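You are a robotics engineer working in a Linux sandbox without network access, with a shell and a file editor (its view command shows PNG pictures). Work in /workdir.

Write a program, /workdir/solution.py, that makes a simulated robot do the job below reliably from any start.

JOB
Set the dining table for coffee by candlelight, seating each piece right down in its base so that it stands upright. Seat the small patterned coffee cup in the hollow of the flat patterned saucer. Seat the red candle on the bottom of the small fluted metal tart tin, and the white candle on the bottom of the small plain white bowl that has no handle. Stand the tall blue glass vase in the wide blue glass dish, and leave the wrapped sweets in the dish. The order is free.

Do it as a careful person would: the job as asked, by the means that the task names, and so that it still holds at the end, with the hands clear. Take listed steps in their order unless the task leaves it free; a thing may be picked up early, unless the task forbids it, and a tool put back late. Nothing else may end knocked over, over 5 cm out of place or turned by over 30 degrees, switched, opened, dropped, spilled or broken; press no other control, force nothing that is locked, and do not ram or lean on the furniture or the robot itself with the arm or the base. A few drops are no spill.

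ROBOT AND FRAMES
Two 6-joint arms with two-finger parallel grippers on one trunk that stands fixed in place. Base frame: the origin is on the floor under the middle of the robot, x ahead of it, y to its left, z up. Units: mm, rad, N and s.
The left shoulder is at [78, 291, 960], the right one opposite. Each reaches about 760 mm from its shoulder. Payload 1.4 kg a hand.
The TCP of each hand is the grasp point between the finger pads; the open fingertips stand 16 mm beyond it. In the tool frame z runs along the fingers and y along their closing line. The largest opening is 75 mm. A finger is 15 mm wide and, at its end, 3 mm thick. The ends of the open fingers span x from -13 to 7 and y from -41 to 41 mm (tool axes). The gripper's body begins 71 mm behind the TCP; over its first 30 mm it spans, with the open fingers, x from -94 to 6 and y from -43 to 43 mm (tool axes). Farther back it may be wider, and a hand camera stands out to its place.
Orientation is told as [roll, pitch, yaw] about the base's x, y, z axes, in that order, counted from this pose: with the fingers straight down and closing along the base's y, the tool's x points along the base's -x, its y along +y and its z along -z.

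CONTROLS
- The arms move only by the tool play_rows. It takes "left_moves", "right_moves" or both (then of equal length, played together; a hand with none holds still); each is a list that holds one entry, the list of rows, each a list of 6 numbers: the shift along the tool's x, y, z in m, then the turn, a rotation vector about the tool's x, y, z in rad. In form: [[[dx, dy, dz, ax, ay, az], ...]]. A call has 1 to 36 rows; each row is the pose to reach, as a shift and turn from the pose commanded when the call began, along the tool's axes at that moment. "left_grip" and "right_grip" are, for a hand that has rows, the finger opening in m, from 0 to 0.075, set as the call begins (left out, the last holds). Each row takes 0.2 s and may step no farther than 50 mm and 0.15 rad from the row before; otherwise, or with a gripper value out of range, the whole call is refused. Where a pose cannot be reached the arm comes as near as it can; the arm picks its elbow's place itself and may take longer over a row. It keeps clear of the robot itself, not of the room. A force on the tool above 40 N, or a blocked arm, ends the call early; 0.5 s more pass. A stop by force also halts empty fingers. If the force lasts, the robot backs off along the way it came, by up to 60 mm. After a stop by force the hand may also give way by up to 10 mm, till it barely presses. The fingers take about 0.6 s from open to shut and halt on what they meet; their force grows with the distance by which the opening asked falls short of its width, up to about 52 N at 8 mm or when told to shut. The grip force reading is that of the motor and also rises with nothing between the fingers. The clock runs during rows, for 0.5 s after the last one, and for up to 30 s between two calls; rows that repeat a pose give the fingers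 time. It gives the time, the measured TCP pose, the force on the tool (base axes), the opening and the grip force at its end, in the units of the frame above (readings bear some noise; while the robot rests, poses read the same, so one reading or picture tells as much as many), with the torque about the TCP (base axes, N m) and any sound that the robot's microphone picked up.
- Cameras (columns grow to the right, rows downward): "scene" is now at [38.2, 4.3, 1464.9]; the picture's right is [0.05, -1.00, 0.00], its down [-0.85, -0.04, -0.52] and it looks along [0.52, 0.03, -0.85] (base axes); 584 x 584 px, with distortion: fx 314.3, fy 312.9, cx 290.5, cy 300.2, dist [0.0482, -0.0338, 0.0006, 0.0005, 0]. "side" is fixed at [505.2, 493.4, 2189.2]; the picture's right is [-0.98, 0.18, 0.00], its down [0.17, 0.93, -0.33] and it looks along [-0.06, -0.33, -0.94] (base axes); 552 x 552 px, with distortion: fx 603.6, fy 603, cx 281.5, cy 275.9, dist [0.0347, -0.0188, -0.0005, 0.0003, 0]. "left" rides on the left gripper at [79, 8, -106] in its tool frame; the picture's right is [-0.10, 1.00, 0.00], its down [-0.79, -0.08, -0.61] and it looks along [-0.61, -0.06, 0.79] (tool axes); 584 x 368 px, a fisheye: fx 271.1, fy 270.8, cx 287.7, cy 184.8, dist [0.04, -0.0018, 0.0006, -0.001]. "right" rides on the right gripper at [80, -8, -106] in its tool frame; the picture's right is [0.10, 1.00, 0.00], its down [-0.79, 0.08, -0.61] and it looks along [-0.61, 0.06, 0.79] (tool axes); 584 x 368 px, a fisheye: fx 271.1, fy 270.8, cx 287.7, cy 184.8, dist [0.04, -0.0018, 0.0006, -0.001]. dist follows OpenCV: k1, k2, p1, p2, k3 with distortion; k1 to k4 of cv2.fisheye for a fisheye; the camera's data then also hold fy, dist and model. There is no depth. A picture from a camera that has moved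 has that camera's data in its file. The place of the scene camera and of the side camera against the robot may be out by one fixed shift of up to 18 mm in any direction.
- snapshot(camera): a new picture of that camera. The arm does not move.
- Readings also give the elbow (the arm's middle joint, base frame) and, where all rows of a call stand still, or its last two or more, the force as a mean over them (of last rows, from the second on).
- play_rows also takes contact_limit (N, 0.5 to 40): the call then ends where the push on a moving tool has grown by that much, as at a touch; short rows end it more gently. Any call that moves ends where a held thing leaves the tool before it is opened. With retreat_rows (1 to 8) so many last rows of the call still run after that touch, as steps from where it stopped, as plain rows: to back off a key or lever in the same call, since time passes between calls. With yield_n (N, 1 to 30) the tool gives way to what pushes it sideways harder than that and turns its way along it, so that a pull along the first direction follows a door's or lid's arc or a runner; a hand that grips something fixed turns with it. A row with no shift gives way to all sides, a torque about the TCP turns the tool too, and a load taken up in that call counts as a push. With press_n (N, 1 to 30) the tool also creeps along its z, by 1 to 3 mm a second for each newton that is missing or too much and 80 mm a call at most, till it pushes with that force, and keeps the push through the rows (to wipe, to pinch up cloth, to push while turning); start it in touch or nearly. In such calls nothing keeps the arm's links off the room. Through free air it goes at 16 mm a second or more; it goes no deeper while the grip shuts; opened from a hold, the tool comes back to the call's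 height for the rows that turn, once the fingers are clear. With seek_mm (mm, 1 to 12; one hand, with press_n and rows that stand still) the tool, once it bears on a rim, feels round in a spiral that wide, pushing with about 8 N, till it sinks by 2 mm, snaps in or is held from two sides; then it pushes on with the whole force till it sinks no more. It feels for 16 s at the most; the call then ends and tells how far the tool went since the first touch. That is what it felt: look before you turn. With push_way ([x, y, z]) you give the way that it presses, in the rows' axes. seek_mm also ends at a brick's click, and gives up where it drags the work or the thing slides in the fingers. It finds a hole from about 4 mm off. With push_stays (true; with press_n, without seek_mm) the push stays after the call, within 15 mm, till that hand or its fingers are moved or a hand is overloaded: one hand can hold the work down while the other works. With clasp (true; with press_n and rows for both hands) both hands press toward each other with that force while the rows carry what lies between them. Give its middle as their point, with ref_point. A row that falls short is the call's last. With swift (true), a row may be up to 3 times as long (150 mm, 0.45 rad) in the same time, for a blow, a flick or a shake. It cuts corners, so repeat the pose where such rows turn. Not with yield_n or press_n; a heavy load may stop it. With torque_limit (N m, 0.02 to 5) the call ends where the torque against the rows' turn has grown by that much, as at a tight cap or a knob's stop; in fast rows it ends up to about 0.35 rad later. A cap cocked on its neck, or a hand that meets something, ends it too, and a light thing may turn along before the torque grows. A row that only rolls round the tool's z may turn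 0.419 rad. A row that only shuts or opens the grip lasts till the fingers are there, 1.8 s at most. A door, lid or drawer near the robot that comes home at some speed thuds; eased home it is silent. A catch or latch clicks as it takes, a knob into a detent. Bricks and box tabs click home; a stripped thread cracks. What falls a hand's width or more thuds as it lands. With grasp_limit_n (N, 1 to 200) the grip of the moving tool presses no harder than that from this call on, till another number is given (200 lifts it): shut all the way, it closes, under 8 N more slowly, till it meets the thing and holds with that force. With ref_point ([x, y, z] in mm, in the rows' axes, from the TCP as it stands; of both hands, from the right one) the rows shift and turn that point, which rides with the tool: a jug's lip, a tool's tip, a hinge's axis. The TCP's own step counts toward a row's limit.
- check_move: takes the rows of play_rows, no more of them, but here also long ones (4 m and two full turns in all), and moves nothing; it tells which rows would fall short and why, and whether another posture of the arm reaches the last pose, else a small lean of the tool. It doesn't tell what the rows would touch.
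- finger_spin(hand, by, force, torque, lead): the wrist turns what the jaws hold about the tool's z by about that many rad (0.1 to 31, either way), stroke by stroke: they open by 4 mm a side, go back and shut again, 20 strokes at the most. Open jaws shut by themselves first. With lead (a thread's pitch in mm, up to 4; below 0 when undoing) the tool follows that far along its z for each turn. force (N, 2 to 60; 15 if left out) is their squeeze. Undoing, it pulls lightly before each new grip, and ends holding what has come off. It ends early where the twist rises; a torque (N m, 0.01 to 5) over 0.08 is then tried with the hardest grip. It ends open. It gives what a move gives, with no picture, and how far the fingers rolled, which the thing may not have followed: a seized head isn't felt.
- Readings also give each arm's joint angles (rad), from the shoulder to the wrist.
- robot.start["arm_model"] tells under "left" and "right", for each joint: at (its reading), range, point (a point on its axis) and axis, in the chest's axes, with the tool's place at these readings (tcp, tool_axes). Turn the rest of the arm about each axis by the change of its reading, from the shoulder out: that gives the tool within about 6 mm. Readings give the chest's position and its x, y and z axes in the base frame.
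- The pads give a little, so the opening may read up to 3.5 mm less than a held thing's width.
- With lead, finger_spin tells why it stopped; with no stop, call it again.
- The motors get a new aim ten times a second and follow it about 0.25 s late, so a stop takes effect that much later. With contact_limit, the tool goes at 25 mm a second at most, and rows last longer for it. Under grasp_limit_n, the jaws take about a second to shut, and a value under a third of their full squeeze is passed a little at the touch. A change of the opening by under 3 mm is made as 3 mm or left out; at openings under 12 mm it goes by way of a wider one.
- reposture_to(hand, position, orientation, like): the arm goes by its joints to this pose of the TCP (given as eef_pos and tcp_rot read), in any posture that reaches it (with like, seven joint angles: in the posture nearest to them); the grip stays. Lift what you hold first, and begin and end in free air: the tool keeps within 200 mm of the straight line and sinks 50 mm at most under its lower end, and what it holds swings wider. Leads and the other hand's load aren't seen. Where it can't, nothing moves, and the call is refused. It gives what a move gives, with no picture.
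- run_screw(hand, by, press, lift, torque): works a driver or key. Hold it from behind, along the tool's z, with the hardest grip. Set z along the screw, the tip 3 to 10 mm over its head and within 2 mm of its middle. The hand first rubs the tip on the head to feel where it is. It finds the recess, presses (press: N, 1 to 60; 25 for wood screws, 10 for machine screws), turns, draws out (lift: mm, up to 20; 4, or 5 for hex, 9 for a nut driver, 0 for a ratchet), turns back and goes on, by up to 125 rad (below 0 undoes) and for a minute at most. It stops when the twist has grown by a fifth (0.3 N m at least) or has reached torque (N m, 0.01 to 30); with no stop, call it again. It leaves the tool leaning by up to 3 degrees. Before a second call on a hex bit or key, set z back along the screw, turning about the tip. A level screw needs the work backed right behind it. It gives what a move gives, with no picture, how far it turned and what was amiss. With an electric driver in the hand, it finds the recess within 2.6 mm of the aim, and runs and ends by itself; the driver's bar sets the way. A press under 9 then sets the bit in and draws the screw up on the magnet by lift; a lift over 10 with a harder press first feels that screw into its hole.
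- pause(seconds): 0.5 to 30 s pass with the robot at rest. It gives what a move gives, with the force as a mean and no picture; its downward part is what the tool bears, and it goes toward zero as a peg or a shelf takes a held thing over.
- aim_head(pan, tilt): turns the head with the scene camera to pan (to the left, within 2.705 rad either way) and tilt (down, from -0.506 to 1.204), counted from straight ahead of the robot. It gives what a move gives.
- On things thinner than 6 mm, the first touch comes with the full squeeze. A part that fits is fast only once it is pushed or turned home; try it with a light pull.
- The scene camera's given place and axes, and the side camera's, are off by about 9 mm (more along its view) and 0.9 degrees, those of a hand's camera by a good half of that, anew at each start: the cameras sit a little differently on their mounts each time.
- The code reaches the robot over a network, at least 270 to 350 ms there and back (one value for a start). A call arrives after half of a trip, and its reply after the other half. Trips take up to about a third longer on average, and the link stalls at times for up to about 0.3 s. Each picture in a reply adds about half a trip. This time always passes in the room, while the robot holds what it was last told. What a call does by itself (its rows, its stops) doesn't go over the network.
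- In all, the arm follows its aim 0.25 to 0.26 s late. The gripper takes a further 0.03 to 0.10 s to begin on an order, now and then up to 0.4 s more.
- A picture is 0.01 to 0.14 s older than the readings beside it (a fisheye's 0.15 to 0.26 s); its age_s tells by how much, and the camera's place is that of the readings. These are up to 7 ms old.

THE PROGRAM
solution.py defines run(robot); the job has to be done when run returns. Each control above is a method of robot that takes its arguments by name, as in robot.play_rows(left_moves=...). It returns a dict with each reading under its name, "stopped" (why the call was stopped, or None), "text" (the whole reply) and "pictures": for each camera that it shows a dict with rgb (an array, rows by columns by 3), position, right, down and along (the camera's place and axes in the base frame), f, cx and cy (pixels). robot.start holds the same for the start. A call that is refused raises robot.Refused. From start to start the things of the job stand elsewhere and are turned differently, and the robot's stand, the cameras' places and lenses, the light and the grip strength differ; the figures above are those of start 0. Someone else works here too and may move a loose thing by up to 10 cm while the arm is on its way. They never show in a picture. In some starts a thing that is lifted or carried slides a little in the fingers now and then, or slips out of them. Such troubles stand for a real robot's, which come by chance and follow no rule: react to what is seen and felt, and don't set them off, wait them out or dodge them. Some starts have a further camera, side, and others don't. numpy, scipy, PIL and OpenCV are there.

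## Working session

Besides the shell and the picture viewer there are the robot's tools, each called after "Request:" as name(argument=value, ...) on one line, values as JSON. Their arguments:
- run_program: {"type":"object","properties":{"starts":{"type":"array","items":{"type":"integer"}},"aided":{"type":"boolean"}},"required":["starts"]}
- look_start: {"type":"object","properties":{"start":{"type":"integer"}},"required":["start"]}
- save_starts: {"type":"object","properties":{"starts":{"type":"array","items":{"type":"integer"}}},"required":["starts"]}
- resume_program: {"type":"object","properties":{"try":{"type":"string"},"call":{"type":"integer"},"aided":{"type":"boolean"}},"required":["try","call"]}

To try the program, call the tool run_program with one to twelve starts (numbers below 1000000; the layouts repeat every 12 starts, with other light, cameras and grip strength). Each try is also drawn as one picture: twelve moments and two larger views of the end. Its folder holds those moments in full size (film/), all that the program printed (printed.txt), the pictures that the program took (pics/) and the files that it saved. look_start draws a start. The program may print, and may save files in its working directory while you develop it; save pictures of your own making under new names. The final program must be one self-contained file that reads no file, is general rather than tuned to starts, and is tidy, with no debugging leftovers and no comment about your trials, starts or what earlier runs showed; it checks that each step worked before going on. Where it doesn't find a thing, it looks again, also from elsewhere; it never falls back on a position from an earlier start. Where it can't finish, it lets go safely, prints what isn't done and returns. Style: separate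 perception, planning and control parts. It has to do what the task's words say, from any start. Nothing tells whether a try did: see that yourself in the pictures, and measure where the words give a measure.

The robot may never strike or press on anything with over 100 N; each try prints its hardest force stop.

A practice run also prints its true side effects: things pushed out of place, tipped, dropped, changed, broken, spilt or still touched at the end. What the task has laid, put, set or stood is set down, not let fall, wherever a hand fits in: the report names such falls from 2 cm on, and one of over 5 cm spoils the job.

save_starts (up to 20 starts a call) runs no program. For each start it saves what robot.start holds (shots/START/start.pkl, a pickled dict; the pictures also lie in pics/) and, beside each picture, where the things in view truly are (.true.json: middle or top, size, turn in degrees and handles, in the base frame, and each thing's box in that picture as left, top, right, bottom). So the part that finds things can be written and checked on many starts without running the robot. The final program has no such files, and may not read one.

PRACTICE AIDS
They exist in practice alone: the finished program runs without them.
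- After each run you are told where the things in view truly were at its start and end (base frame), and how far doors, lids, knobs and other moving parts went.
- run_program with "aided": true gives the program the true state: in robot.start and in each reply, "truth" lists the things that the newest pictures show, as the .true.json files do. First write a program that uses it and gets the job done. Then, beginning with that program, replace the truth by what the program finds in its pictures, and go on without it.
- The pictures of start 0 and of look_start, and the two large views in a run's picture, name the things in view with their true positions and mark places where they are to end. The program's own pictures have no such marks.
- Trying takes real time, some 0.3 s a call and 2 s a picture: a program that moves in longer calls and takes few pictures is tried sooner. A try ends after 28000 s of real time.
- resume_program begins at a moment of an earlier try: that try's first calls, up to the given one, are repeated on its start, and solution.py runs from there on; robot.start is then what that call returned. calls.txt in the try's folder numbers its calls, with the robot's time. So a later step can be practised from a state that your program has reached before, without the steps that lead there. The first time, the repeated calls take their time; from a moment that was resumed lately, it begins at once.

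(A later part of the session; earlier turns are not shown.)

```bash
cd /workdir; cat src/b_vision.py
```

```text
# ======================================================================================
# Perception: outlines in one picture
# ======================================================================================

DIRECTIONS = 12                 # edge directions told apart in a search


class Picture:
    """An image with its lens, the best known pose of its camera, and what hides parts of it."""

    def __init__(self, data):
        self.image = cv2.GaussianBlur(data["rgb"].astype(np.float32), (0, 0), 0.7)
        self.size = np.array(self.image.shape[1::-1])
        self.eye = np.array(data["position"], float)
        self.frame = orthonormal(np.array([data["right"], data["down"], data["along"]]).T)
        self.focal = np.array([data["f"], data.get("fy", data["f"])])
        self.centre = np.array([data["cx"], data["cy"]])
        self.dist = np.array(data.get("dist", np.zeros(5)), float)
        self.fisheye = data.get("model") == "fisheye"
        self.blocked = np.zeros(self.image.shape[:2], np.uint8)
        if self.fisheye:
            rows, columns = np.indices(self.blocked.shape)
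            self.blocked[np.hypot(columns - self.centre[0], rows - self.centre[1]) > 1.05 * self.focal[0]] = 1

    def project(self, points):
        x, y, z = np.moveaxis((points - self.eye) @ self.frame, -1, 0)
        k = self.dist
        if self.fisheye:
            r = np.hypot(x, y) + 1e-9
            t = np.arctan2(r, z)
            t2 = np.minimum(t * t, 4)
            scale = t * (1 + t2 * (k[0] + t2 * (k[1] + t2 * (k[2] + t2 * k[3])))) / r
            return np.stack([x * scale, y * scale], -1) * self.focal + self.centre
        z = np.maximum(z, 1.0)
        x, y = x / z, y / z
        r2 = np.minimum(x * x + y * y, 2.2)
        scale = 1 + r2 * (k[0] + r2 * (k[1] + r2 * k[4]))
        return np.stack([x * scale + 2 * k[2] * x * y + k[3] * (r2 + 2 * x * x),
                         y * scale + 2 * k[3] * x * y + k[2] * (r2 + 2 * y * y)], -1) * self.focal + self.centre

    def project_with_rates(self, points):
        pixels = self.project(points + np.vstack([np.zeros(3), 0.01 * np.eye(3)])[:, None])
        return pixels[0], np.moveaxis(pixels[1:] - pixels[0], 0, -1) / 0.01

    def ray(self, pixel):
        lens = np.array([[self.focal[0], 0, self.centre[0]], [0, self.focal[1], self.centre[1]], [0, 0, 1]])
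        undistort = cv2.fisheye.undistortPoints if self.fisheye else cv2.undistortPoints
        x, y = undistort(np.array(pixel, float).reshape(1, 1, 2), lens, self.dist)[0, 0]
        return self.frame @ unit(np.array([x, y, 1]))

    def mm_per_pixel(self, point):
        return np.linalg.norm(point - self.eye) / self.focal[0]

    def sample(self, pixels):
        grid = np.atleast_2d(pixels[..., 0]).astype(np.float32), np.atleast_2d(pixels[..., 1]).astype(np.float32)
        colours = cv2.remap(self.image, *grid, cv2.INTER_LINEAR, borderMode=cv2.BORDER_REPLICATE)
        return colours.reshape(pixels.shape[:-1] + (3,))

    def shows(self, pixels):
        inside = np.all((pixels > 4) & (pixels < self.size - 5), -1)
        index = np.clip(np.round(pixels), 0, self.size - 1).astype(int)
        return inside & (self.blocked[index[..., 1], index[..., 0]] == 0)

    def block(self, points, margin):
        """Leave out the part of the image that the hull of these points covers."""
        pixels = np.round(np.clip(self.project(np.asarray(points, float)), -3000, 3000)).astype(np.int32)
        hull = cv2.convexHull(pixels)
        cv2.fillConvexPoly(self.blocked, hull, 1)
        cv2.polylines(self.blocked, [hull], True, 1, 2 * margin + 1)

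    def block_spheres(self, centres, radii):
        ahead = (centres - self.eye) @ self.frame[:, 2] > 0.55 * np.linalg.norm(centres - self.eye, axis=1)
        for centre, radius, pixel in zip(centres[ahead], radii[ahead], self.project(centres[ahead])):
            way = unit(centre - self.eye)
            size = (radius + 8) / self.mm_per_pixel(centre) / (1 if self.fisheye else way @ self.frame[:, 2]) ** 1.5
            cv2.circle(self.blocked, tuple(int(v) for v in np.round(pixel)), int(size) + 2, 1, -1)

    @cached_property
    def cloth(self):
        """Colour of the tablecloth."""
        x, y = np.meshgrid(np.arange(400, 1100, 15.0), np.arange(-650, 650, 15.0))
        pixels = self.project(np.stack([x, y, np.full_like(x, TABLE)], -1).reshape(-1, 3))
        colours = self.sample(pixels)[self.shows(pixels)]
        colours = colours[(colours.min(1) > 0.7 * colours.max(1)) & (colours.min(1) > 70) & (colours.max(1) < 250)]
        return np.median(colours, 0) if len(colours) > 20 else np.full(3, 180.0)

    @cached_property
    def _gradients(self):
        gx, gy = cv2.Sobel(self.image, -1, 1, 0) / 8, cv2.Sobel(self.image, -1, 0, 1) / 8
        return (gx * gx).sum(2), (gx * gy).sum(2), (gy * gy).sum(2)

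    @cached_property
    def grain(self):
        """Size of the gradients that the image noise makes."""
        xx, _, yy = self._gradients
        return float(np.sqrt(np.percentile((xx + yy)[(self.blocked == 0) & (self.image.max(2) < 245)], 30)))

    @cached_property
    def edges(self):
        """For each direction, how surely each pixel lies on a crisp edge with that normal (0 to 1)."""
        xx, xy, yy = self._gradients
        maps = []
        for angle in np.arange(DIRECTIONS) * np.pi / DIRECTIONS:
            c, s = np.cos(angle), np.sin(angle)
            power = np.maximum(xx * c * c + 2 * xy * c * s + yy * s * s, 0).astype(np.float32)
            slope = np.sqrt(power)
            before, after = (cv2.warpAffine(slope, np.array([[1, 0, d * c], [0, 1, d * s]]), slope.shape[::-1])
                             for d in (-2.3, 2.3))
            crisp = np.maximum(slope - 1.5 * np.minimum(before, after), 0)
            strength = crisp ** 2 / (crisp ** 2 + (1.8 + self.grain) ** 2)
            maps.append(cv2.GaussianBlur(strength * (power / (xx + yy + 1e-6)) ** 4, (0, 0), 0.9))
        return np.array(maps) * (self.blocked == 0)


def hidden_by(shape, points, eye, margin):
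    """Which points the shape hides from the eye, all in the shape's own frame."""
    z, r = np.array(shape.profile).T
    ways = eye - points
    lengths = np.linalg.norm(ways, axis=1, keepdims=True)
    ways = ways / lengths
    span = np.hypot(r.max(), z[-1] / 2) + abs(margin)
    nearest = ((UP * z[-1] / 2 - points) * ways).sum(1, keepdims=True)
    probes = points[:, None] + ways[:, None] * np.clip(nearest + np.linspace(-span, span, 40), 0, lengths)[..., None]

    def inside(p):
        return ((p[..., 2] > -margin) & (p[..., 2] < z[-1] + margin)
                & (np.hypot(p[..., 0], p[..., 1]) < np.interp(p[..., 2], z, r) + margin))

    hidden = inside(probes).any(1)
    if shape.seat is not None and margin > 0:
        exits = points + ways * ((z[-1] - points[:, 2]) / np.maximum(ways[:, 2], 1e-3))[:, None]
        hidden &= ~(inside(points) & (np.hypot(exits[:, 0], exits[:, 1]) < r[-1] - 2 * margin))
    return hidden


def contour(shape, eye, step):
    """Points, tangents and a painted-line flag along the edges that show from the eye (own frame)."""
    z, r = np.array(shape.profile).T
    facing = azimuth(eye)
    slopes = np.diff(r) / np.diff(z)
    grazing = np.arccos(np.clip((r[:-1] + slopes * (eye[2] - z[:-1])) / max(np.hypot(*eye[:2]), 1e-6), -1, 1))
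    bounds = np.r_[np.pi * (eye[2] < 0), grazing, np.pi * (eye[2] > z[-1])]

    def arc(height, radius, start, end, painted=0):
        count = int(round(abs(end - start) * radius / step))
        off = start + (end - start) * (np.arange(count) + 0.5) / max(count, 1)
        angles = facing + np.r_[off, -off]
        return np.c_[radius * heading(angles) + height * UP, heading(angles + np.pi / 2), np.full(2 * count, painted)]

    def flank(i, angle):
        start, end = r[i] * heading(angle) + z[i] * UP, r[i + 1] * heading(angle) + z[i + 1] * UP
        count = max(1, int(round(np.linalg.norm(end - start) / step)))
        share = (np.arange(count)[:, None] + 0.5) / count
        return np.c_[start + share * (end - start), np.tile(unit(end - start), (count, 1)), np.zeros(count)]

    convex = np.r_[True, np.diff(slopes) < 0, True]
    parts = [arc(z[i], r[i], bounds[i], bounds[i + 1]) for i in np.flatnonzero(convex)]
    parts += [flank(i, facing + sign * a) for i, a in enumerate(grazing) if 0 < a < np.pi for sign in (1, -1)]
    rows = np.vstack(parts)
    rows = rows[~hidden_by(shape, rows[:, :3], eye, -0.6)]
    if eye[2] > z[-1]:
        rows = np.vstack([rows, arc(*shape.lip, 0, grazing[-1])])
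        if shape.line:
            rows = np.vstack([rows, arc(*shape.line, 0, np.pi, 1)])
    return rows[:, :3], rows[:, 3:6], rows[:, 6] > 0


def unhidden(picture, points, others):
    seen = np.ones(len(points), bool)
    for name, pose in others.items():
        frame = pose.frame
        seen &= ~hidden_by(SHAPES[name], (points - pose.foot) @ frame, (picture.eye - pose.foot) @ frame, 2.0)
    return seen


class Outline:
    """The edge points of a thing at a pose that are in view, and how they move with it."""

    def __init__(self, picture, name, pose, others):
        shape, frame = SHAPES[name], pose.frame
        step = max(2.5 * picture.mm_per_pixel(pose.at(shape.middle)), shape.radius / 25)
        local, tangents, painted = contour(shape, (picture.eye - pose.foot) @ frame, step)
        points = local @ frame.T + pose.foot
        pixels, rates = picture.project_with_rates(points)
        seen = picture.shows(pixels)
        seen[seen] = unhidden(picture, points[seen], others)
        along = unit(np.einsum("nij,nj->ni", rates, tangents @ frame.T))
        self.whole = pixels
        self.share = seen.mean() if len(seen) else 0.0
        self.points, self.pixels, self.painted = points[seen], pixels[seen], painted[seen]
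        self.normals = np.c_[-along[:, 1], along[:, 0]][seen]
        self.rates = np.einsum("ni,nij->nj", self.normals, rates[seen])
        self.radial = (unit(local * [1, 1, 0]) @ frame.T)[seen]

    def __len__(self):
        return len(self.points)

    def match_map(self, picture, reach):
        """The mean edge evidence along the outline for each shift of up to reach pixels."""
        bins = np.round(np.arctan2(self.normals[:, 1], self.normals[:, 0]) / np.pi * DIRECTIONS).astype(int)
        total = np.zeros((2 * reach + 1, 2 * reach + 1), np.float32)
        for k, (x, y) in zip(bins % DIRECTIONS, np.round(self.pixels).astype(int)):
            left, top = max(x - reach, 0), max(y - reach, 0)
            patch = picture.edges[k, top:y + reach + 1, left:x + reach + 1]
            left, top = left - x + reach, top - y + reach
            total[top:top + patch.shape[0], left:left + patch.shape[1]] += patch
        return total / max(len(self), 1)


def cross_sections(picture, pixels, normals, offsets):
    """Colours across edge points, at the given offsets along their normals."""
    along = np.c_[normals[:, 1], -normals[:, 0]]
    line = pixels[:, None] + normals[:, None] * offsets[:, None]
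    return sum(picture.sample(line + k * along[:, None]) for k in (-1, 0, 1)) / 3


def best_peaks(response, offsets, reach):
    """For each row the offset and the height of its strongest peak, near ones preferred."""
    peak = np.zeros(response.shape, bool)
    peak[:, 1:-1] = (response[:, 1:-1] >= response[:, 2:]) & (response[:, 1:-1] >= response[:, :-2])
    merit = peak * np.sqrt(response) * np.exp(-0.5 * (offsets / (0.8 * reach)) ** 2)
    rows, i = np.arange(len(response)), np.clip(merit.argmax(1), 1, len(offsets) - 2)
    before, top, after = response[rows, i - 1], response[rows, i], response[rows, i + 1]
    between = np.clip(0.5 * (before - after) / np.minimum(before - 2 * top + after, -1e-6), -0.5, 0.5)
    return offsets[i] + between * (offsets[1] - offsets[0]), top * peak[rows, i]


def nearest_edges(picture, outline, reach):
    """How far along its normal each outline point finds an edge, and how much that edge counts."""
    offsets = np.arange(-reach - 2, reach + 2.01, 0.5)
    colours = cross_sections(picture, outline.pixels, outline.normals, offsets)
    step = np.linalg.norm(colours[:, 5:-3] - colours[:, 3:-5], axis=2)
    red = colours[..., 0]
    trough = np.maximum((red[:, 8:] + red[:, :-8]) / 2 - red[:, 4:-4], 0)
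    shift, strength = best_peaks(np.where(outline.painted[:, None], trough, step), offsets[4:-4], reach)
    return shift, np.minimum(strength / (10 + 3 * picture.grain), 1) ** 2


@dataclass
class Fit:
    """A thing fitted to a picture: normal equations are for a shift of its middle and a turn about it."""
    pose: Pose
    score: float
    share: float
    normal: np.ndarray
    pull: np.ndarray


def fit_outline(picture, name, guess, others, spread, start=None, reaches=(5, 4, 3, 2.5, 2.5)):
    """Fit a thing's pose near a guess whose 6 x 6 covariance is spread; None if too little shows."""
    middle = SHAPES[name].middle
    pose, swell = start or guess, 0.0
    prior = np.zeros((7, 7))
    prior[:6, :6] = np.linalg.inv(spread)
    swell_prior = 1 / (0.3 + 0.2 * picture.mm_per_pixel(guess.foot)) ** 2
    for reach in reaches:
        outline = Outline(picture, name, pose, others)
        if len(outline) < 12:
            return None
        widening = (outline.rates * outline.radial).sum(1)
        shift, weight = nearest_edges(picture, outline, reach)
        miss = shift - swell * widening
        agreement = weight / (1 + (miss / (reach / 2.5)) ** 2)
        trust = agreement * min(1.0, 40 / len(outline))
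        rates = np.c_[outline.rates, np.cross(outline.points - pose.at(middle), outline.rates), widening]
        normal, pull = rates.T @ (rates * trust[:, None]), rates.T @ (trust * shift)
        normal[6, 6] += swell_prior
        step = np.linalg.solve(normal + prior, pull - prior @ np.r_[pose.step_from(guess, middle), 0])
        pose, swell = pose.moved(step, middle), step[6]
    coupling = normal[:6, 6] / normal[6, 6]
    normal, pull = normal[:6, :6] - np.outer(coupling, normal[6, :6]), pull[:6] - coupling * pull[6]
    outline = Outline(picture, name, pose, others)
    score = float(outline.match_map(picture, 1).max())
    return Fit(pose, score, outline.share, normal, pull - normal @ step[:6])


def spread_of(across, height, lean):
    return np.diag(np.square([across, across, height, lean, lean, lean]))


def shifted_pose(picture, name, pose, shift):
    """The pose at the same height whose middle shows shifted by so many pixels; None above the horizon."""
    middle = pose.at(SHAPES[name].middle)
    way = picture.ray(picture.project(middle) + shift)
    distance = np.linalg.norm(middle - picture.eye)
    level = (middle[2] - picture.eye[2]) / way[2] if abs(way[2]) > 1e-6 else distance
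    return Pose(pose.foot + picture.eye + way * np.clip(level, 0.9 * distance, 1.1 * distance) - middle, pose.axis)


def peak_shifts(scores, count):
    """The best few local maxima of a square map, as (score, shift from its middle)."""
    rows, columns = np.nonzero(scores == ndimage.maximum_filter(scores, 5))
    order = np.argsort(-scores[rows, columns])[:count]
    return [(scores[rows[i], columns[i]], np.array([columns[i], rows[i]]) - len(scores) // 2) for i in order]


def track(picture, name, guess, others, spread, reach=12):
    """Fit a thing that should show within reach pixels of where the guess puts it."""
    outline = Outline(picture, name, guess, others)
    if len(outline) < 12 or (outline.share < 0.25 and len(outline) < 40):
        return None
    scores = outline.match_map(picture, reach)
    off = np.arange(-reach, reach + 1) / reach
    _, shift = peak_shifts(scores * (1 - 0.1 * (off[:, None] ** 2 + off ** 2)), 1)[0]
    return fit_outline(picture, name, guess, others, spread, shifted_pose(picture, name, guess, shift))


def colour_shares(picture, name, pose, others):
    """The shares of each kind of colour within a thing's outline, and in a band around it."""
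    hull = cv2.convexHull(np.round(Outline(picture, name, pose, {}).whole).astype(np.int32))
    inside = np.zeros(picture.blocked.shape, np.uint8)
    cv2.fillConvexPoly(inside, hull, 1)
    band = int(np.clip(8 / picture.mm_per_pixel(pose.foot), 3, 10))
    around = cv2.dilate(inside, np.ones((2 * band + 3,) * 2, np.uint8)) - cv2.dilate(inside, np.ones((3, 3), np.uint8))
    inside = cv2.erode(inside, np.ones((3, 3), np.uint8))
    free = (picture.blocked == 0).astype(np.uint8)
    for other, where in others.items():
        if SHAPES[other].seat is None and gap(where.foot, picture.eye) < gap(pose.foot, picture.eye) + 15:
            cover = np.round(Outline(picture, other, where, {}).whole).astype(np.int32)
            cv2.fillConvexPoly(free, cv2.convexHull(cover), 0)
    within, beside = (picture.image[(region & free) > 0] / picture.cloth for region in (inside, around))
    if len(within) < 10 or len(beside) < 10:
        return None
    light = np.clip(np.percentile(beside.min(1), 70), 0.6, 1.5)

    def shares(colours):
        red, green, blue = (colours / light).T + 0.02
        top, low = np.max([red, green, blue], 0), np.min([red, green, blue], 0)
        kinds = {"blue": (blue > 1.25 * red) & (blue > 1.25 * green),
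                 "red": (red > 1.6 * green) & (red > 1.5 * blue) & (red > 0.35),
                 "cream": (blue < 0.93 * red) & (blue > 0.7 * red) & (green > 0.88 * red) & (red > 0.75),
                 "dark": (top < 0.68) & (low > 0.7 * top),
                 "pale": (top >= 0.68) & (low > 0.8 * top),
                 "painted": ((blue > 1.05 * red) | (red > 1.09 * green) | (green > 1.06 * red)) & (top > 0.55)}
        return {kind: float(mask.mean()) for kind, mask in kinds.items()}

    return shares(within), shares(beside)


LOOKS = {
    "vase": lambda own, near: own["blue"] > 0.55 and near["blue"] < 0.8,
    "dish": lambda own, near: own["blue"] > 0.45 and near["blue"] < 0.3,
    "red candle": lambda own, near: own["red"] > 0.55 and near["red"] < 0.3,
    "white candle": lambda own, near: own["cream"] > 0.5 and own["painted"] < 0.1,
    "cup": lambda own, near: own["blue"] < 0.1 and own["red"] < 0.1 and 0.03 < own["painted"] < 0.45,
    "tin": lambda own, near: own["dark"] > 0.4 and own["painted"] < 0.04 and near["dark"] < 0.55,
    "saucer": lambda own, near: own["pale"] > 0.75 and 0.02 < own["painted"] < 0.4,
    "bowl": lambda own, near: own["pale"] > 0.5 and own["painted"] < 0.25 and own["cream"] < 0.6,
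}


def looks_like(picture, name, pose, others):
    shares = colour_shares(picture, name, pose, others)
    return shares is not None and LOOKS[name](*shares)


def overlaps(name, pose, others):
    """Whether a thing at this pose would stand in another, its own piece or base aside."""
    for other, where in others.items():
        if BASE_OF.get(name) != other and BASE_OF.get(other) != name and where.foot[2] < TABLE + 15:
            if gap(pose.foot, where.foot) < 0.75 * (SHAPES[name].radius + SHAPES[other].radius):
                return True
    return False


def search(picture, name, template, others, middle, extent, spread):
    """Fits of a thing that lies like the template within extent of middle; the best come first."""
    height = SHAPES[name].middle
    tile = 0.16 * np.linalg.norm(np.r_[middle[:2], TABLE] - picture.eye)
    leads = []
    for dx in np.arange(-np.ceil(extent[0] / tile), np.ceil(extent[0] / tile) + 1) * tile:
        for dy in np.arange(-np.ceil(extent[1] / tile), np.ceil(extent[1] / tile) + 1) * tile:
            pose = Pose(np.array([middle[0] + dx, middle[1] + dy, template.foot[2]]), template.axis)
            if gap(pose.foot, picture.eye) < 40 + SHAPES[name].radius and picture.eye[2] < TABLE + 300:
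                continue
            outline = Outline(picture, name, pose, {})
            if outline.share < 0.3 or len(outline) < 12:
                continue
            reach = int(np.clip(0.6 * tile / picture.mm_per_pixel(pose.at(height)), 8, 45))
            for score, shift in peak_shifts(outline.match_map(picture, reach) * outline.share ** 0.5, 3):
                leads.append((score, shifted_pose(picture, name, pose, shift)))
    tried, fits = [], []
    for _, pose in sorted(leads, key=lambda lead: -lead[0])[:150]:
        if any(gap(pose.foot, foot) < 10 for foot in tried) or overlaps(name, pose, others):
            continue
        tried.append(pose.foot)
        if len(tried) < 60 and looks_like(picture, name, pose, others):
            fit = fit_outline(picture, name, pose, others, spread)
            if fit and fit.share > 0.45 and looks_like(picture, name, fit.pose, others):
                fits.append(fit)
            if len(fits) == 4:
                break
    return sorted(fits, key=lambda fit: -fit.score)


def handle_evidence(picture, pose, angles):
    """For each direction, how much the picture speaks for the cup's golden handle lying that way."""
    heights, radii = np.array(CUP_HANDLE).T
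    local = heading(angles)[:, None] * radii[:, None] + UP * heights[:, None]
    points = (local @ pose.frame.T + pose.foot).reshape(-1, 3)
    pixels = picture.project(points)
    seen = picture.shows(pixels) & unhidden(picture, points, {"cup": pose})
    red, green, blue = (picture.sample(pixels) / picture.cloth).T + 0.02
    golden = np.clip(((red + green) / 2 - blue) / red / 0.3, 0, 1) * (green > 0.6 * red) * (green < 1.05 * red)
    return (seen * (golden - 0.3)).reshape(len(angles), -1).mean(1)


def finger_points(opening):
    """Points along both fingers' outlines, their tangents, and which finger each is on (tool axes)."""
    points, tangents, signs = [], [], []
    for sign in (1, -1):
        corners = (FINGER_EDGE + [0, opening / 2, 0]) * [1, sign, 1]
        for start, end in zip(corners, corners[1:]):
            count = max(3, int(np.linalg.norm(end - start) / 3))
            points += [start + (end - start) * (i + 0.5) / count for i in range(count)]
            tangents += [end - start] * count
            signs += [sign] * count
    return np.array(points), np.array(tangents), np.array(signs)


def fit_fingers(picture, opening):
    """Correct the pose of a hand camera, given in tool axes, by the dark fingers; tells how well they fit."""
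    points, tangents, signs = finger_points(opening)
    eye, frame = picture.eye.copy(), picture.frame.copy()
    prior = np.diag(1 / np.square([6, 6, 6, 0.005, 0.005, 0.005]))
    for reach in (22, 18, 14, 10, 7, 5, 4, 3, 2.5, 2.5):
        pixels, rates = picture.project_with_rates(points)
        along = unit(np.einsum("nij,nj->ni", rates, tangents))
        inward = np.c_[-along[:, 1], along[:, 0]] * signs[:, None]
        offsets = np.arange(-reach - 2, reach + 2.01, 0.5)
        grey = cross_sections(picture, pixels, inward, offsets).max(2)
        darkening = np.maximum(grey[:, 3:-5] - grey[:, 5:-3], 0) * np.clip((135 - grey[:, 8:]) / 30, 0, 1)
        shift, strength = best_peaks(darkening, offsets[4:-4], reach)
        weight = np.minimum(strength / 25, 1) ** 2 / (1 + (shift / (reach / 3)) ** 2)
        across = np.einsum("ni,nij->nj", inward, rates)
        rows = -np.c_[across, np.cross(points - picture.eye, across)]
        off = np.r_[picture.eye - eye, turn_of(picture.frame @ frame.T)]
        step = np.linalg.solve(rows.T @ (rows * weight[:, None]) + prior, rows.T @ (weight * shift) - prior @ off)
        picture.eye, picture.frame = picture.eye + step[:3], turn(step[3:]) @ picture.frame
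    near_tip = points[:, 2] > -15
    return min(weight[near_tip & (signs == sign)].mean() for sign in (1, -1))


def block_gripper(picture, tcp, frame, opening):
    """Mark what the hand itself covers in the picture of its own camera."""
    for sign in (1, -1):
        finger = (np.vstack([FINGER_EDGE, [[-80, 3, -60], [6, 25, -66], [6, 0, -60]]]) + [0, opening / 2, 0])
        finger = finger * [1, sign, 1]
        picture.block(finger[1:6] @ frame.T + tcp, 3)
        picture.block(finger[[0, 1, 5, 6, 7, 8, 9, 10, 11]] @ frame.T + tcp, 4)
    body = [[x, y, z] for x, z in ((9, -55), (9, -80), (-20, -135), (-90, -55)) for y in np.linspace(-45, 45, 5)]
    picture.block(np.array(body) @ frame.T + tcp, 4)


def realign(picture, things):
    """Turn a hand camera that may be some degrees off so that the things fall on their edges."""
    frame, reach, best = picture.frame, 44, (-1.0, picture.frame)
    for roll in np.radians(np.arange(-7.5, 7.6, 1.5)):
        picture.frame = frame @ turn([0, 0, roll])
        total = np.zeros((2 * reach + 1, 2 * reach + 1))
        for name, pose in things.items():
            outline = Outline(picture, name, pose, {})
            if len(outline) >= 12:
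                scores = outline.match_map(picture, reach)
                scores = 0.7 * ndimage.maximum_filter(scores, 9) + 0.3 * scores
                total += scores ** 2 * min(len(outline), 80) ** 0.5
        score, (dx, dy) = peak_shifts(total, 1)[0]
        if score > best[0]:
            best = score, picture.frame @ turn([dy / picture.focal[1], -dx / picture.focal[0], 0])
    picture.frame = best[1]
```

```bash
cd /workdir; cat src/c_survey.py src/d_lookout.py
```

```text
# ======================================================================================
# Perception: all pictures together
# ======================================================================================

ARM_ERRORS = [0.04] * 6 + [0.02] * 3 + [3.0] * 3        # joint offsets, sag under gravity, shift of the shoulder
ARM_WOBBLE = np.array([1.5, 1.5, 2, 4, 4, 4]) / 1000    # what these leave unexplained in one posture
SCENE_ERRORS = [12.0] * 3 + [0.015] * 3
SCENE_WOBBLE = np.array([0.3] * 3 + [0.0005] * 3)
ON_TABLE = (60, 60, 0.3, 0.003, 0.003, 0.003)           # how free a thing is to differ from its first pose
NUDGED = (3, 3, 0.3, 0.003, 0.003, 0.003)
SET_DOWN = (5, 5, 2, 0.06, 0.06, 0.06)


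class Unknown:
    """Numbers that the survey adjusts; sigma tells how far from zero they are likely to be."""

    def __init__(self, sigma):
        self.sigma = np.array(sigma, float)
        self.value = np.zeros(len(self.sigma))


class Mark:
    """A thing for as long as it stays put."""

    def __init__(self, name, pose, freedom):
        self.name, self.first, self.drift = name, pose, Unknown(freedom)
        self.confirmed = False      # whether it has shown beyond doubt
        self.misses = 0             # in how many pictures in a row it should have shown and did not

    @property
    def pose(self):
        return self.first.moved(self.drift.value, SHAPES[self.name].middle)


class TrueArm:
    """An arm as it truly is, which is some degrees from how its motors read."""

    def __init__(self, side, chain):
        self.side, self.chain = side, chain
        self.errors = Unknown(ARM_ERRORS)
        self.mount = None           # the camera's place and axes in tool axes
        self.last_shot = None

    def offset_rates(self, q):
        """How the joint offsets and the sag terms add to the joint angles."""
        tcp, _, points, axes = self.chain.forward(q)
        weight = (points[..., 4:5, :] + tcp[..., None, :]) / 2
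        levers = (np.cross(weight - points, -UP) * axes).sum(-1) / 400
        return np.concatenate([np.eye(6) + 0 * levers[..., None], levers[..., None] * np.eye(6)[:, 1:4]], -1)

    def offsets(self, q):
        offsets = self.offset_rates(q) @ self.errors.value[:9]
        if self.last_shot is not None:
            nearness = np.exp(-np.square((q - self.last_shot.q) / 0.4).sum(-1, keepdims=True))
            offsets = offsets + nearness * self.last_shot.wobble.value
        return offsets

    def pose(self, q):
        """The true TCP, tool axes and joint places for read joint angles."""
        tcp, frame, points, _ = self.chain.forward(q + self.offsets(q))
        return tcp + self.errors.value[9:], frame, points

    def reading_for(self, tcp, frame, seed=None):
        """The joint angles to be read with the tool truly at these poses, and whether they exist."""
        true, met = self.chain.inverse(tcp - self.errors.value[9:], frame, seed)
        q = true - self.offsets(true)
        return true - self.offsets(q), met


class Shot:
    """One picture in the survey: what it shows and where its camera was."""

    def __init__(self, errors, wobble):
        self.errors, self.wobble, self.sightings = errors, Unknown(wobble), []


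class SceneShot(Shot):
    def __init__(self, errors, picture, looseness):
        super().__init__(errors, looseness * SCENE_WOBBLE)
        self.eye, self.frame = picture.eye, picture.frame

    def camera(self):
        """The camera's place and axes, and how they shift and turn with errors and wobble."""
        error = self.errors.value + self.wobble.value
        return self.eye + error[:3], turn(error[3:]) @ self.frame, np.hstack([np.eye(6), np.eye(6)])


class HandShot(Shot):
    def __init__(self, arm, q, looseness):
        super().__init__(arm.errors, looseness * ARM_WOBBLE)
        self.arm, self.q, self.offset_rates = arm, q, arm.offset_rates(q)

    def camera(self):
        true = self.q + self.offset_rates @ self.errors.value[:9] + self.wobble.value
        tcp, frame, points, axes = self.arm.chain.forward(true)
        eye = tcp + frame @ self.arm.mount[0]
        rates = np.c_[np.cross(axes, eye - points), axes].T
        rates = np.hstack([rates @ self.offset_rates, np.eye(6, 3), rates])
        return eye + self.errors.value[9:], frame @ self.arm.mount[1], rates


def softened(fit):
    """A fit's normal equations, allowing for errors in the shapes that no picture averages out."""
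    damping = np.linalg.inv(np.eye(6) + fit.normal @ spread_of(0.3, 0.3, 0.015))
    normal = damping @ fit.normal
    return (normal + normal.T) / 2, damping @ fit.pull


def view_rates(mark, eye, rates):
    """How a mark shifts and turns against a camera with the shot's errors, its wobble and the mark's drift."""
    lever = np.eye(6)
    lever[:3, 3:] = -skew(mark.pose.at(SHAPES[mark.name].middle) - eye)
    return np.hstack([-lever @ rates, np.eye(6)])


class Sighting:
    """A mark as one picture shows it, kept in the camera's axes."""

    def __init__(self, mark, fit, picture):
        normal, pull = softened(fit)
        root = np.linalg.cholesky(normal + np.linalg.inv(spread_of(300, 300, 3)))
        self.mark, self.seen = mark, fit.pose.within(picture.eye, picture.frame)
        self.root, self.target = root.T @ turned_twice(picture.frame), np.linalg.solve(root, pull)

    def miss(self, eye, frame):
        """The disagreement with the survey, in units of this sighting's own uncertainty."""
        step = self.mark.pose.within(eye, frame).step_from(self.seen, SHAPES[self.mark.name].middle)
        return self.root @ step - self.target


class Survey:
    """Adjusts the places of the things and the errors of arms and cameras to all sightings."""

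    def __init__(self):
        self.scene_errors = Unknown(SCENE_ERRORS)
        self.marks, self.shots = {}, []
        self._columns, self._covariance = {}, None

    @property
    def things(self):
        return {name: mark.pose for name, mark in self.marks.items()}

    def place(self, name, pose, freedom=ON_TABLE):
        self.marks[name] = Mark(name, pose, freedom)
        return self.marks[name]

    def all_marks(self):
        """The marks of now and of earlier."""
        return [*self.marks.values(), *(sighting.mark for shot in self.shots for sighting in shot.sightings)]

    def _columns_of(self, shot, mark):
        return np.concatenate([self._columns[unknown] for unknown in (shot.errors, shot.wobble, mark.drift)])

    def solve(self, rounds=4):
        unknowns = [unknown for shot in self.shots for unknown in (shot.errors, shot.wobble)]
        unknowns = list(dict.fromkeys(unknowns + [mark.drift for mark in self.all_marks()]))
        ends = np.cumsum([len(unknown.sigma) for unknown in unknowns])
        self._columns = dict(zip(unknowns, np.split(np.arange(ends[-1]), ends[:-1])))
        stiffness = np.concatenate([unknown.sigma for unknown in unknowns]) ** -2
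        for leniency in 12 * 6.0 ** np.arange(rounds)[::-1]:
            values = np.concatenate([unknown.value for unknown in unknowns])
            normal, pull = np.diag(stiffness), -stiffness * values
            for shot in self.shots:
                eye, frame, rates = shot.camera()
                for sighting in shot.sightings:
                    miss = sighting.miss(eye, frame)
                    rows = sighting.root @ turned_twice(frame.T) @ view_rates(sighting.mark, eye, rates)
                    weight = 1 / (1 + miss @ miss / (leniency if shot is self.shots[-1] else 12))
                    columns = self._columns_of(shot, sighting.mark)
                    normal[np.ix_(columns, columns)] += weight * rows.T @ rows
                    pull[columns] -= weight * rows.T @ miss
            self._covariance = np.linalg.inv(normal)
            values = values + self._covariance @ pull
            for unknown, columns in self._columns.items():
                unknown.value = values[columns]

    def spread(self, shot, mark):
        """Covariance of a mark's shift and turn against the camera of a shot."""
        eye, _, rates = shot.camera()
        rates, columns = view_rates(mark, eye, rates), self._columns_of(shot, mark)
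        return rates @ self._covariance[np.ix_(columns, columns)] @ rates.T


# ======================================================================================
# Perception: looking
# ======================================================================================

SLIDE = np.diag(np.square([6, 1, 6, 0.04, 0.12, 0.04]))         # how a piece may shift in the fingers (tool axes)
FAR_SLIDES = list(product(range(-8, 33, 4), np.arange(-5, 6) * 0.14))   # down its own axis, and round the closing line
HEAD_AHEAD = (0.0, 0.9)                                         # pan and tilt
TABLE_TOP = np.array([640.0, 0.0]), (260, 620)                  # middle and half size of where things may stand
SURE = {"saucer": 0.28, "white candle": 0.33, "vase": 0.33, "cup": 0.42, "tin": 0.42, "red candle": 0.45,
        "bowl": 0.47, "dish": 0.5}                              # the outline score that leaves no doubt
LIKELY = 0.75                                                   # the share of it that will do where a thing is expected


class Held:
    """A piece in the fingers, with its pose in tool axes."""

    def __init__(self, name, pose):
        self.name, self.pose = name, pose
        self._anchor, self._spread = pose, spread_of(1, 1, 0.02)
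        self._usual_score = SURE[name] * 1.5

    def _search(self, picture, tcp, frame, others, spread):
        """Fits of the piece at the poses that suit the picture best, of all that it may have slid to."""
        leads = []
        for slide, swing in FAR_SLIDES:
            pose = Pose(self._anchor.at(-slide), self._anchor.axis).carried(tcp, frame @ turn([0, swing, 0]))
            outline = Outline(picture, self.name, pose, others)
            if len(outline) >= 12:
                leads.append((outline.match_map(picture, 6).max(), pose))
        leads.sort(key=lambda lead: -lead[0])
        return [fit for _, pose in leads[:4] if (fit := track(picture, self.name, pose, others, spread, 6))]

    def observe(self, picture, tcp, frame, others, tool_spread):
        """Follow the piece in a picture; tells whether it showed."""
        axes, middle = turned_twice(frame), SHAPES[self.name].middle
        anchor = self._anchor.carried(tcp, frame)
        firm, loose = (axes @ spread @ axes.T + tool_spread for spread in (self._spread, self._spread + SLIDE))
        fit = track(picture, self.name, anchor, others, loose, 8)
        merit = fit.score if fit else 0.0
        if picture.fisheye and merit < 0.85 * self._usual_score:
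            for rival in self._search(picture, tcp, frame, others, loose):
                rival_merit = rival.score - 0.04 - 0.2 * angle_between(rival.pose.axis, anchor.axis)
                if rival_merit > merit:
                    fit, merit = rival, rival_merit
        if fit is None or fit.score < LIKELY * SURE[self.name]:
            return False
        if picture.fisheye:
            self._usual_score = fit.score
        normal, pull = softened(fit)
        off = fit.pose.step_from(anchor, middle)

        def settled(spread):
            stiffness = np.linalg.inv(spread)
            step = np.linalg.solve(normal + stiffness, pull - stiffness @ off)
            cost = step @ normal @ step - 2 * pull @ step + (step + off) @ stiffness @ (step + off)
            return cost, fit.pose.moved(step, middle).within(tcp, frame), np.linalg.inv(normal + stiffness)

        (firm_cost, self.pose, _), (loose_cost, slid_pose, slid_spread) = settled(firm), settled(4 * loose - 3 * firm)
        if firm_cost > loose_cost + 12:
            self.pose = slid_pose
            if picture.fisheye:
                self._anchor, self._spread = slid_pose, axes.T @ slid_spread @ axes + spread_of(0.5, 0.5, 0.01)
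        return True


class Lookout:
    """Takes pictures and keeps the survey up to date with them."""

    def __init__(self, robot, arms):
        self.robot, self.arms, self.survey = robot, arms, Survey()
        self.handle_angles = np.radians(np.arange(0, 360, 5))
        self.handle_votes = {}
        self.overview = None
        self._head_turned = False
        self._given_mounts, self._finger_fits = {}, {side: [] for side in arms}
        for side, arm in arms.items():
            camera = Picture(robot.start["pictures"][side])
            tcp, frame, _, _ = arm.chain.forward(arm.q)
            arm.true.mount = self._given_mounts[side] = (camera.eye - tcp) @ frame, frame.T @ camera.frame

    @property
    def handle(self):
        """The direction of the cup's handle, or None."""
        votes = self.handle_votes.get(self.survey.marks.get("cup"))
        return None if votes is None else self.handle_angles[ndimage.gaussian_filter1d(votes, 1, mode="wrap").argmax()]

    def aim_head(self, pan, tilt):
        self.robot.aim_head(pan=pan, tilt=tilt)
        self._head_turned = (pan, tilt) != HEAD_AHEAD

    def look(self, camera, *wanted):
        """Take a picture; wanted things are searched for if they are not where they were. Returns what it shows."""
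        picture = Picture(self.robot.snapshot(camera=camera)["pictures"][camera])
        shot = self._scene_shot(picture) if camera == "scene" else self._hand_shot(picture, self.arms[camera])
        self.survey.shots.append(shot)
        self._adjust(picture, shot, rounds=1)
        self._block_arms(picture, camera)
        if camera != "scene" and not self.calibrated(camera):
            realign(picture, self.survey.things)
        seen = self._follow_held(picture, camera)
        self._follow_marks(picture, shot)
        missing = [name for name in wanted if self._is_missing(picture, shot, name)]
        self._find(picture, shot, missing)
        seen |= {sighting.mark.name for sighting in shot.sightings}
        for name, mark in list(self.survey.marks.items()):
            mark.misses = 0 if name in seen else mark.misses + (name in missing)
            if mark.misses >= 2:
                del self.survey.marks[name]
        if "cup" in seen and "cup" in self.survey.marks:
            self._vote_on_handle(picture)
        if camera == "scene":
            self.overview = picture
        elif shot.sightings:
            self.arms[camera].true.last_shot = shot
        return seen

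    def calibrated(self, side):
        return any(len(shot.sightings) >= 3 for shot in self.survey.shots if shot.errors is self.arms[side].true.errors)

    def is_bare(self, foot, radius):
        """Whether the last scene picture shows nothing but cloth around this place."""
        points = foot + np.vstack([share * radius * heading(np.arange(25) / 4) for share in (0.3, 0.6, 1.0)])
        pixels = self.overview.project(points)
        seen = self.overview.shows(pixels) & unhidden(self.overview, points, self.survey.things)
        colours = self.overview.sample(pixels)[seen] / self.overview.cloth
        foreign = (colours.min(1) < 0.6 * colours.max(1)) | (colours.max(1) < 0.4)
        return seen.mean() > 0.6 and foreign.sum() <= 1

    def _scene_shot(self, picture):
        return SceneShot(self.survey.scene_errors, picture, 15 if self._head_turned else 1)

    def _hand_shot(self, picture, arm):
        eye, axes = self._given_mounts[arm.side]
        frame = picture.frame @ axes.T
        arm.read_pose(picture.eye - frame @ eye, frame)
        if arm.held is None and len(self._finger_fits[arm.side]) < 4:
            self._calibrate_mount(picture, arm)
        return HandShot(arm.true, arm.q, 4 if arm.friction.weight > HEAVY else 1)

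    def _calibrate_mount(self, picture, arm):
        picture.eye, picture.frame = self._given_mounts[arm.side]
        quality = fit_fingers(picture, arm.width)
        if quality > 0.25:
            fits = self._finger_fits[arm.side]
            fits.append((picture.eye, picture.frame))
            arm.true.mount = np.median([eye for eye, _ in fits], 0), orthonormal(np.median([f for _, f in fits], 0))

    def _adjust(self, picture, shot, rounds=4):
        self.survey.solve(rounds)
        picture.eye, picture.frame, _ = shot.camera()

    def _block_arms(self, picture, camera):
        for side, arm in self.arms.items():
            if side == camera:
                block_gripper(picture, *self._tool_behind(picture, arm), arm.width)
            else:
                picture.block_spheres(*arm_spheres(side, arm.width, *arm.true.pose(arm.q)))

    @staticmethod
    def _tool_behind(picture, arm):
        """The TCP and tool axes of the hand whose camera took the picture."""
        frame = picture.frame @ arm.true.mount[1].T
        return picture.eye - frame @ arm.true.mount[0], frame

    def _tool_in(self, picture, arm):
        tcp, frame, _ = arm.true.pose(arm.q)
        own = np.linalg.norm(picture.eye - tcp - frame @ arm.true.mount[0]) < 50
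        return self._tool_behind(picture, arm) if own else (tcp, frame)

    def _others(self, picture, name):
        """The poses of all things but one, those in the hands included."""
        things = self.survey.things
        for arm in self.arms.values():
            if arm.held:
                things[arm.held.name] = arm.held.pose.carried(*self._tool_in(picture, arm))
        things.pop(name, None)
        return things

    def _follow_held(self, picture, camera):
        seen = set()
        for side, arm in self.arms.items():
            if arm.held and camera in (side, "scene"):
                tool_spread = spread_of(3, 3, 0.02) * (camera == "scene")
                others = self._others(picture, arm.held.name)
                if arm.held.observe(picture, *self._tool_in(picture, arm), others, tool_spread):
                    seen.add(arm.held.name)
        return seen

    def _follow_marks(self, picture, shot):
        """Sight the marks where they are expected, once more if that shifts the view, and renew those that are off."""
        for _ in range(3):
            fits = {mark: fit for mark in self.survey.marks.values() if (fit := self._track(picture, shot, mark))}
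            shot.sightings = [Sighting(mark, fit, picture) for mark, fit in fits.items()]
            feet = {mark: picture.project(mark.pose.foot) for mark in fits}
            self._adjust(picture, shot)
            if all(np.linalg.norm(picture.project(mark.pose.foot) - pixel) < 4 for mark, pixel in feet.items()):
                break
        for sighting in list(shot.sightings):
            mark, sure = sighting.mark, fits[sighting.mark].score > SURE[sighting.mark.name]
            if np.linalg.norm(sighting.miss(picture.eye, picture.frame)) < 5:
                mark.confirmed |= sure
            elif sure and fits[mark].share > 0.45:
                sighting.mark = self._mark(mark.name, sighting.seen.carried(picture.eye, picture.frame))
                self._adjust(picture, shot)
            else:
                shot.sightings.remove(sighting)

    def _mark(self, name, pose):
        """Note a thing that has shown at a new place, on the table or in its base."""
        base = self.survey.things.get(BASE_OF.get(name))
        if base and gap(pose.foot, base.foot) < 0.6 * SHAPES[BASE_OF[name]].radius:
            mark = self.survey.place(name, Pose(np.r_[pose.foot[:2], seat_in(BASE_OF[name], base).foot[2]]), SET_DOWN)
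        else:
            mark = self.survey.place(name, Pose(np.r_[pose.foot[:2], TABLE]))
        mark.confirmed = True
        return mark

    def _track(self, picture, shot, mark):
        spread = self.survey.spread(shot, mark)
        _, rates = picture.project_with_rates(mark.pose.foot[None])
        doubt = np.sqrt(np.linalg.eigvalsh(rates[0] @ spread[:3, :3] @ rates[0].T).max())
        fit = track(picture, mark.name, mark.pose, self._others(picture, mark.name),
                    spread + spread_of(1.5, 1.5, 0.015), int(np.clip(2.5 * doubt + 3, 4, 16)))
        return fit if fit and fit.score > LIKELY * SURE[mark.name] and fit.share > 0.3 else None

    def _is_missing(self, picture, shot, name):
        """Whether a thing is unknown, or should show plainly and does not."""
        if any(arm.held and arm.held.name == name for arm in self.arms.values()):
            return False
        mark = self.survey.marks.get(name)
        return mark is None or (all(sighting.mark is not mark for sighting in shot.sightings)
                                and Outline(picture, name, mark.pose, self._others(picture, name)).share > 0.4)

    def _find(self, picture, shot, names):
        """Search for these things and give each the place that suits it best."""
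        places, scores = [], {}
        for name in names:
            others = {other: pose for other, pose in self._others(picture, name).items() if other not in names}
            area = (self.survey.marks[name].pose.foot, (130, 130)) if name in self.survey.marks else TABLE_TOP
            fits = search(picture, name, Pose(TABLE * UP), others, *area, spread_of(15, 6, 0.03))
            if base := others.get(BASE_OF.get(name)):
                seated = track(picture, name, seat_in(BASE_OF[name], base), others, np.diag(np.square(SET_DOWN)), 6)
                fits += [seated] if seated and seated.score > 1.15 * SURE[name] else []
            for fit in sorted(fits, key=lambda fit: fit.score):
                if fit.score > SURE[name]:
                    same = [i for i, foot in enumerate(places) if gap(foot, fit.pose.foot) < 40]
                    places += [] if same else [fit.pose.foot]
                    scores[name, same[0] if same else len(places) - 1] = fit
        table = [[scores[name, i].score if (name, i) in scores else 0 for i in range(len(places))] for name in names]
        if places:
            for row, i in zip(*linear_sum_assignment(table, maximize=True)):
                if fit := scores.get((names[row], i)):
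                    shot.sightings.append(Sighting(self._mark(names[row], fit.pose), fit, picture))
            self._adjust(picture, shot)

    def _vote_on_handle(self, picture):
        mark = self.survey.marks["cup"]
        votes = handle_evidence(picture, mark.pose, self.handle_angles) / picture.mm_per_pixel(mark.pose.foot) ** 0.5
        self.handle_votes[mark] = self.handle_votes.get(mark, 0) + votes
```

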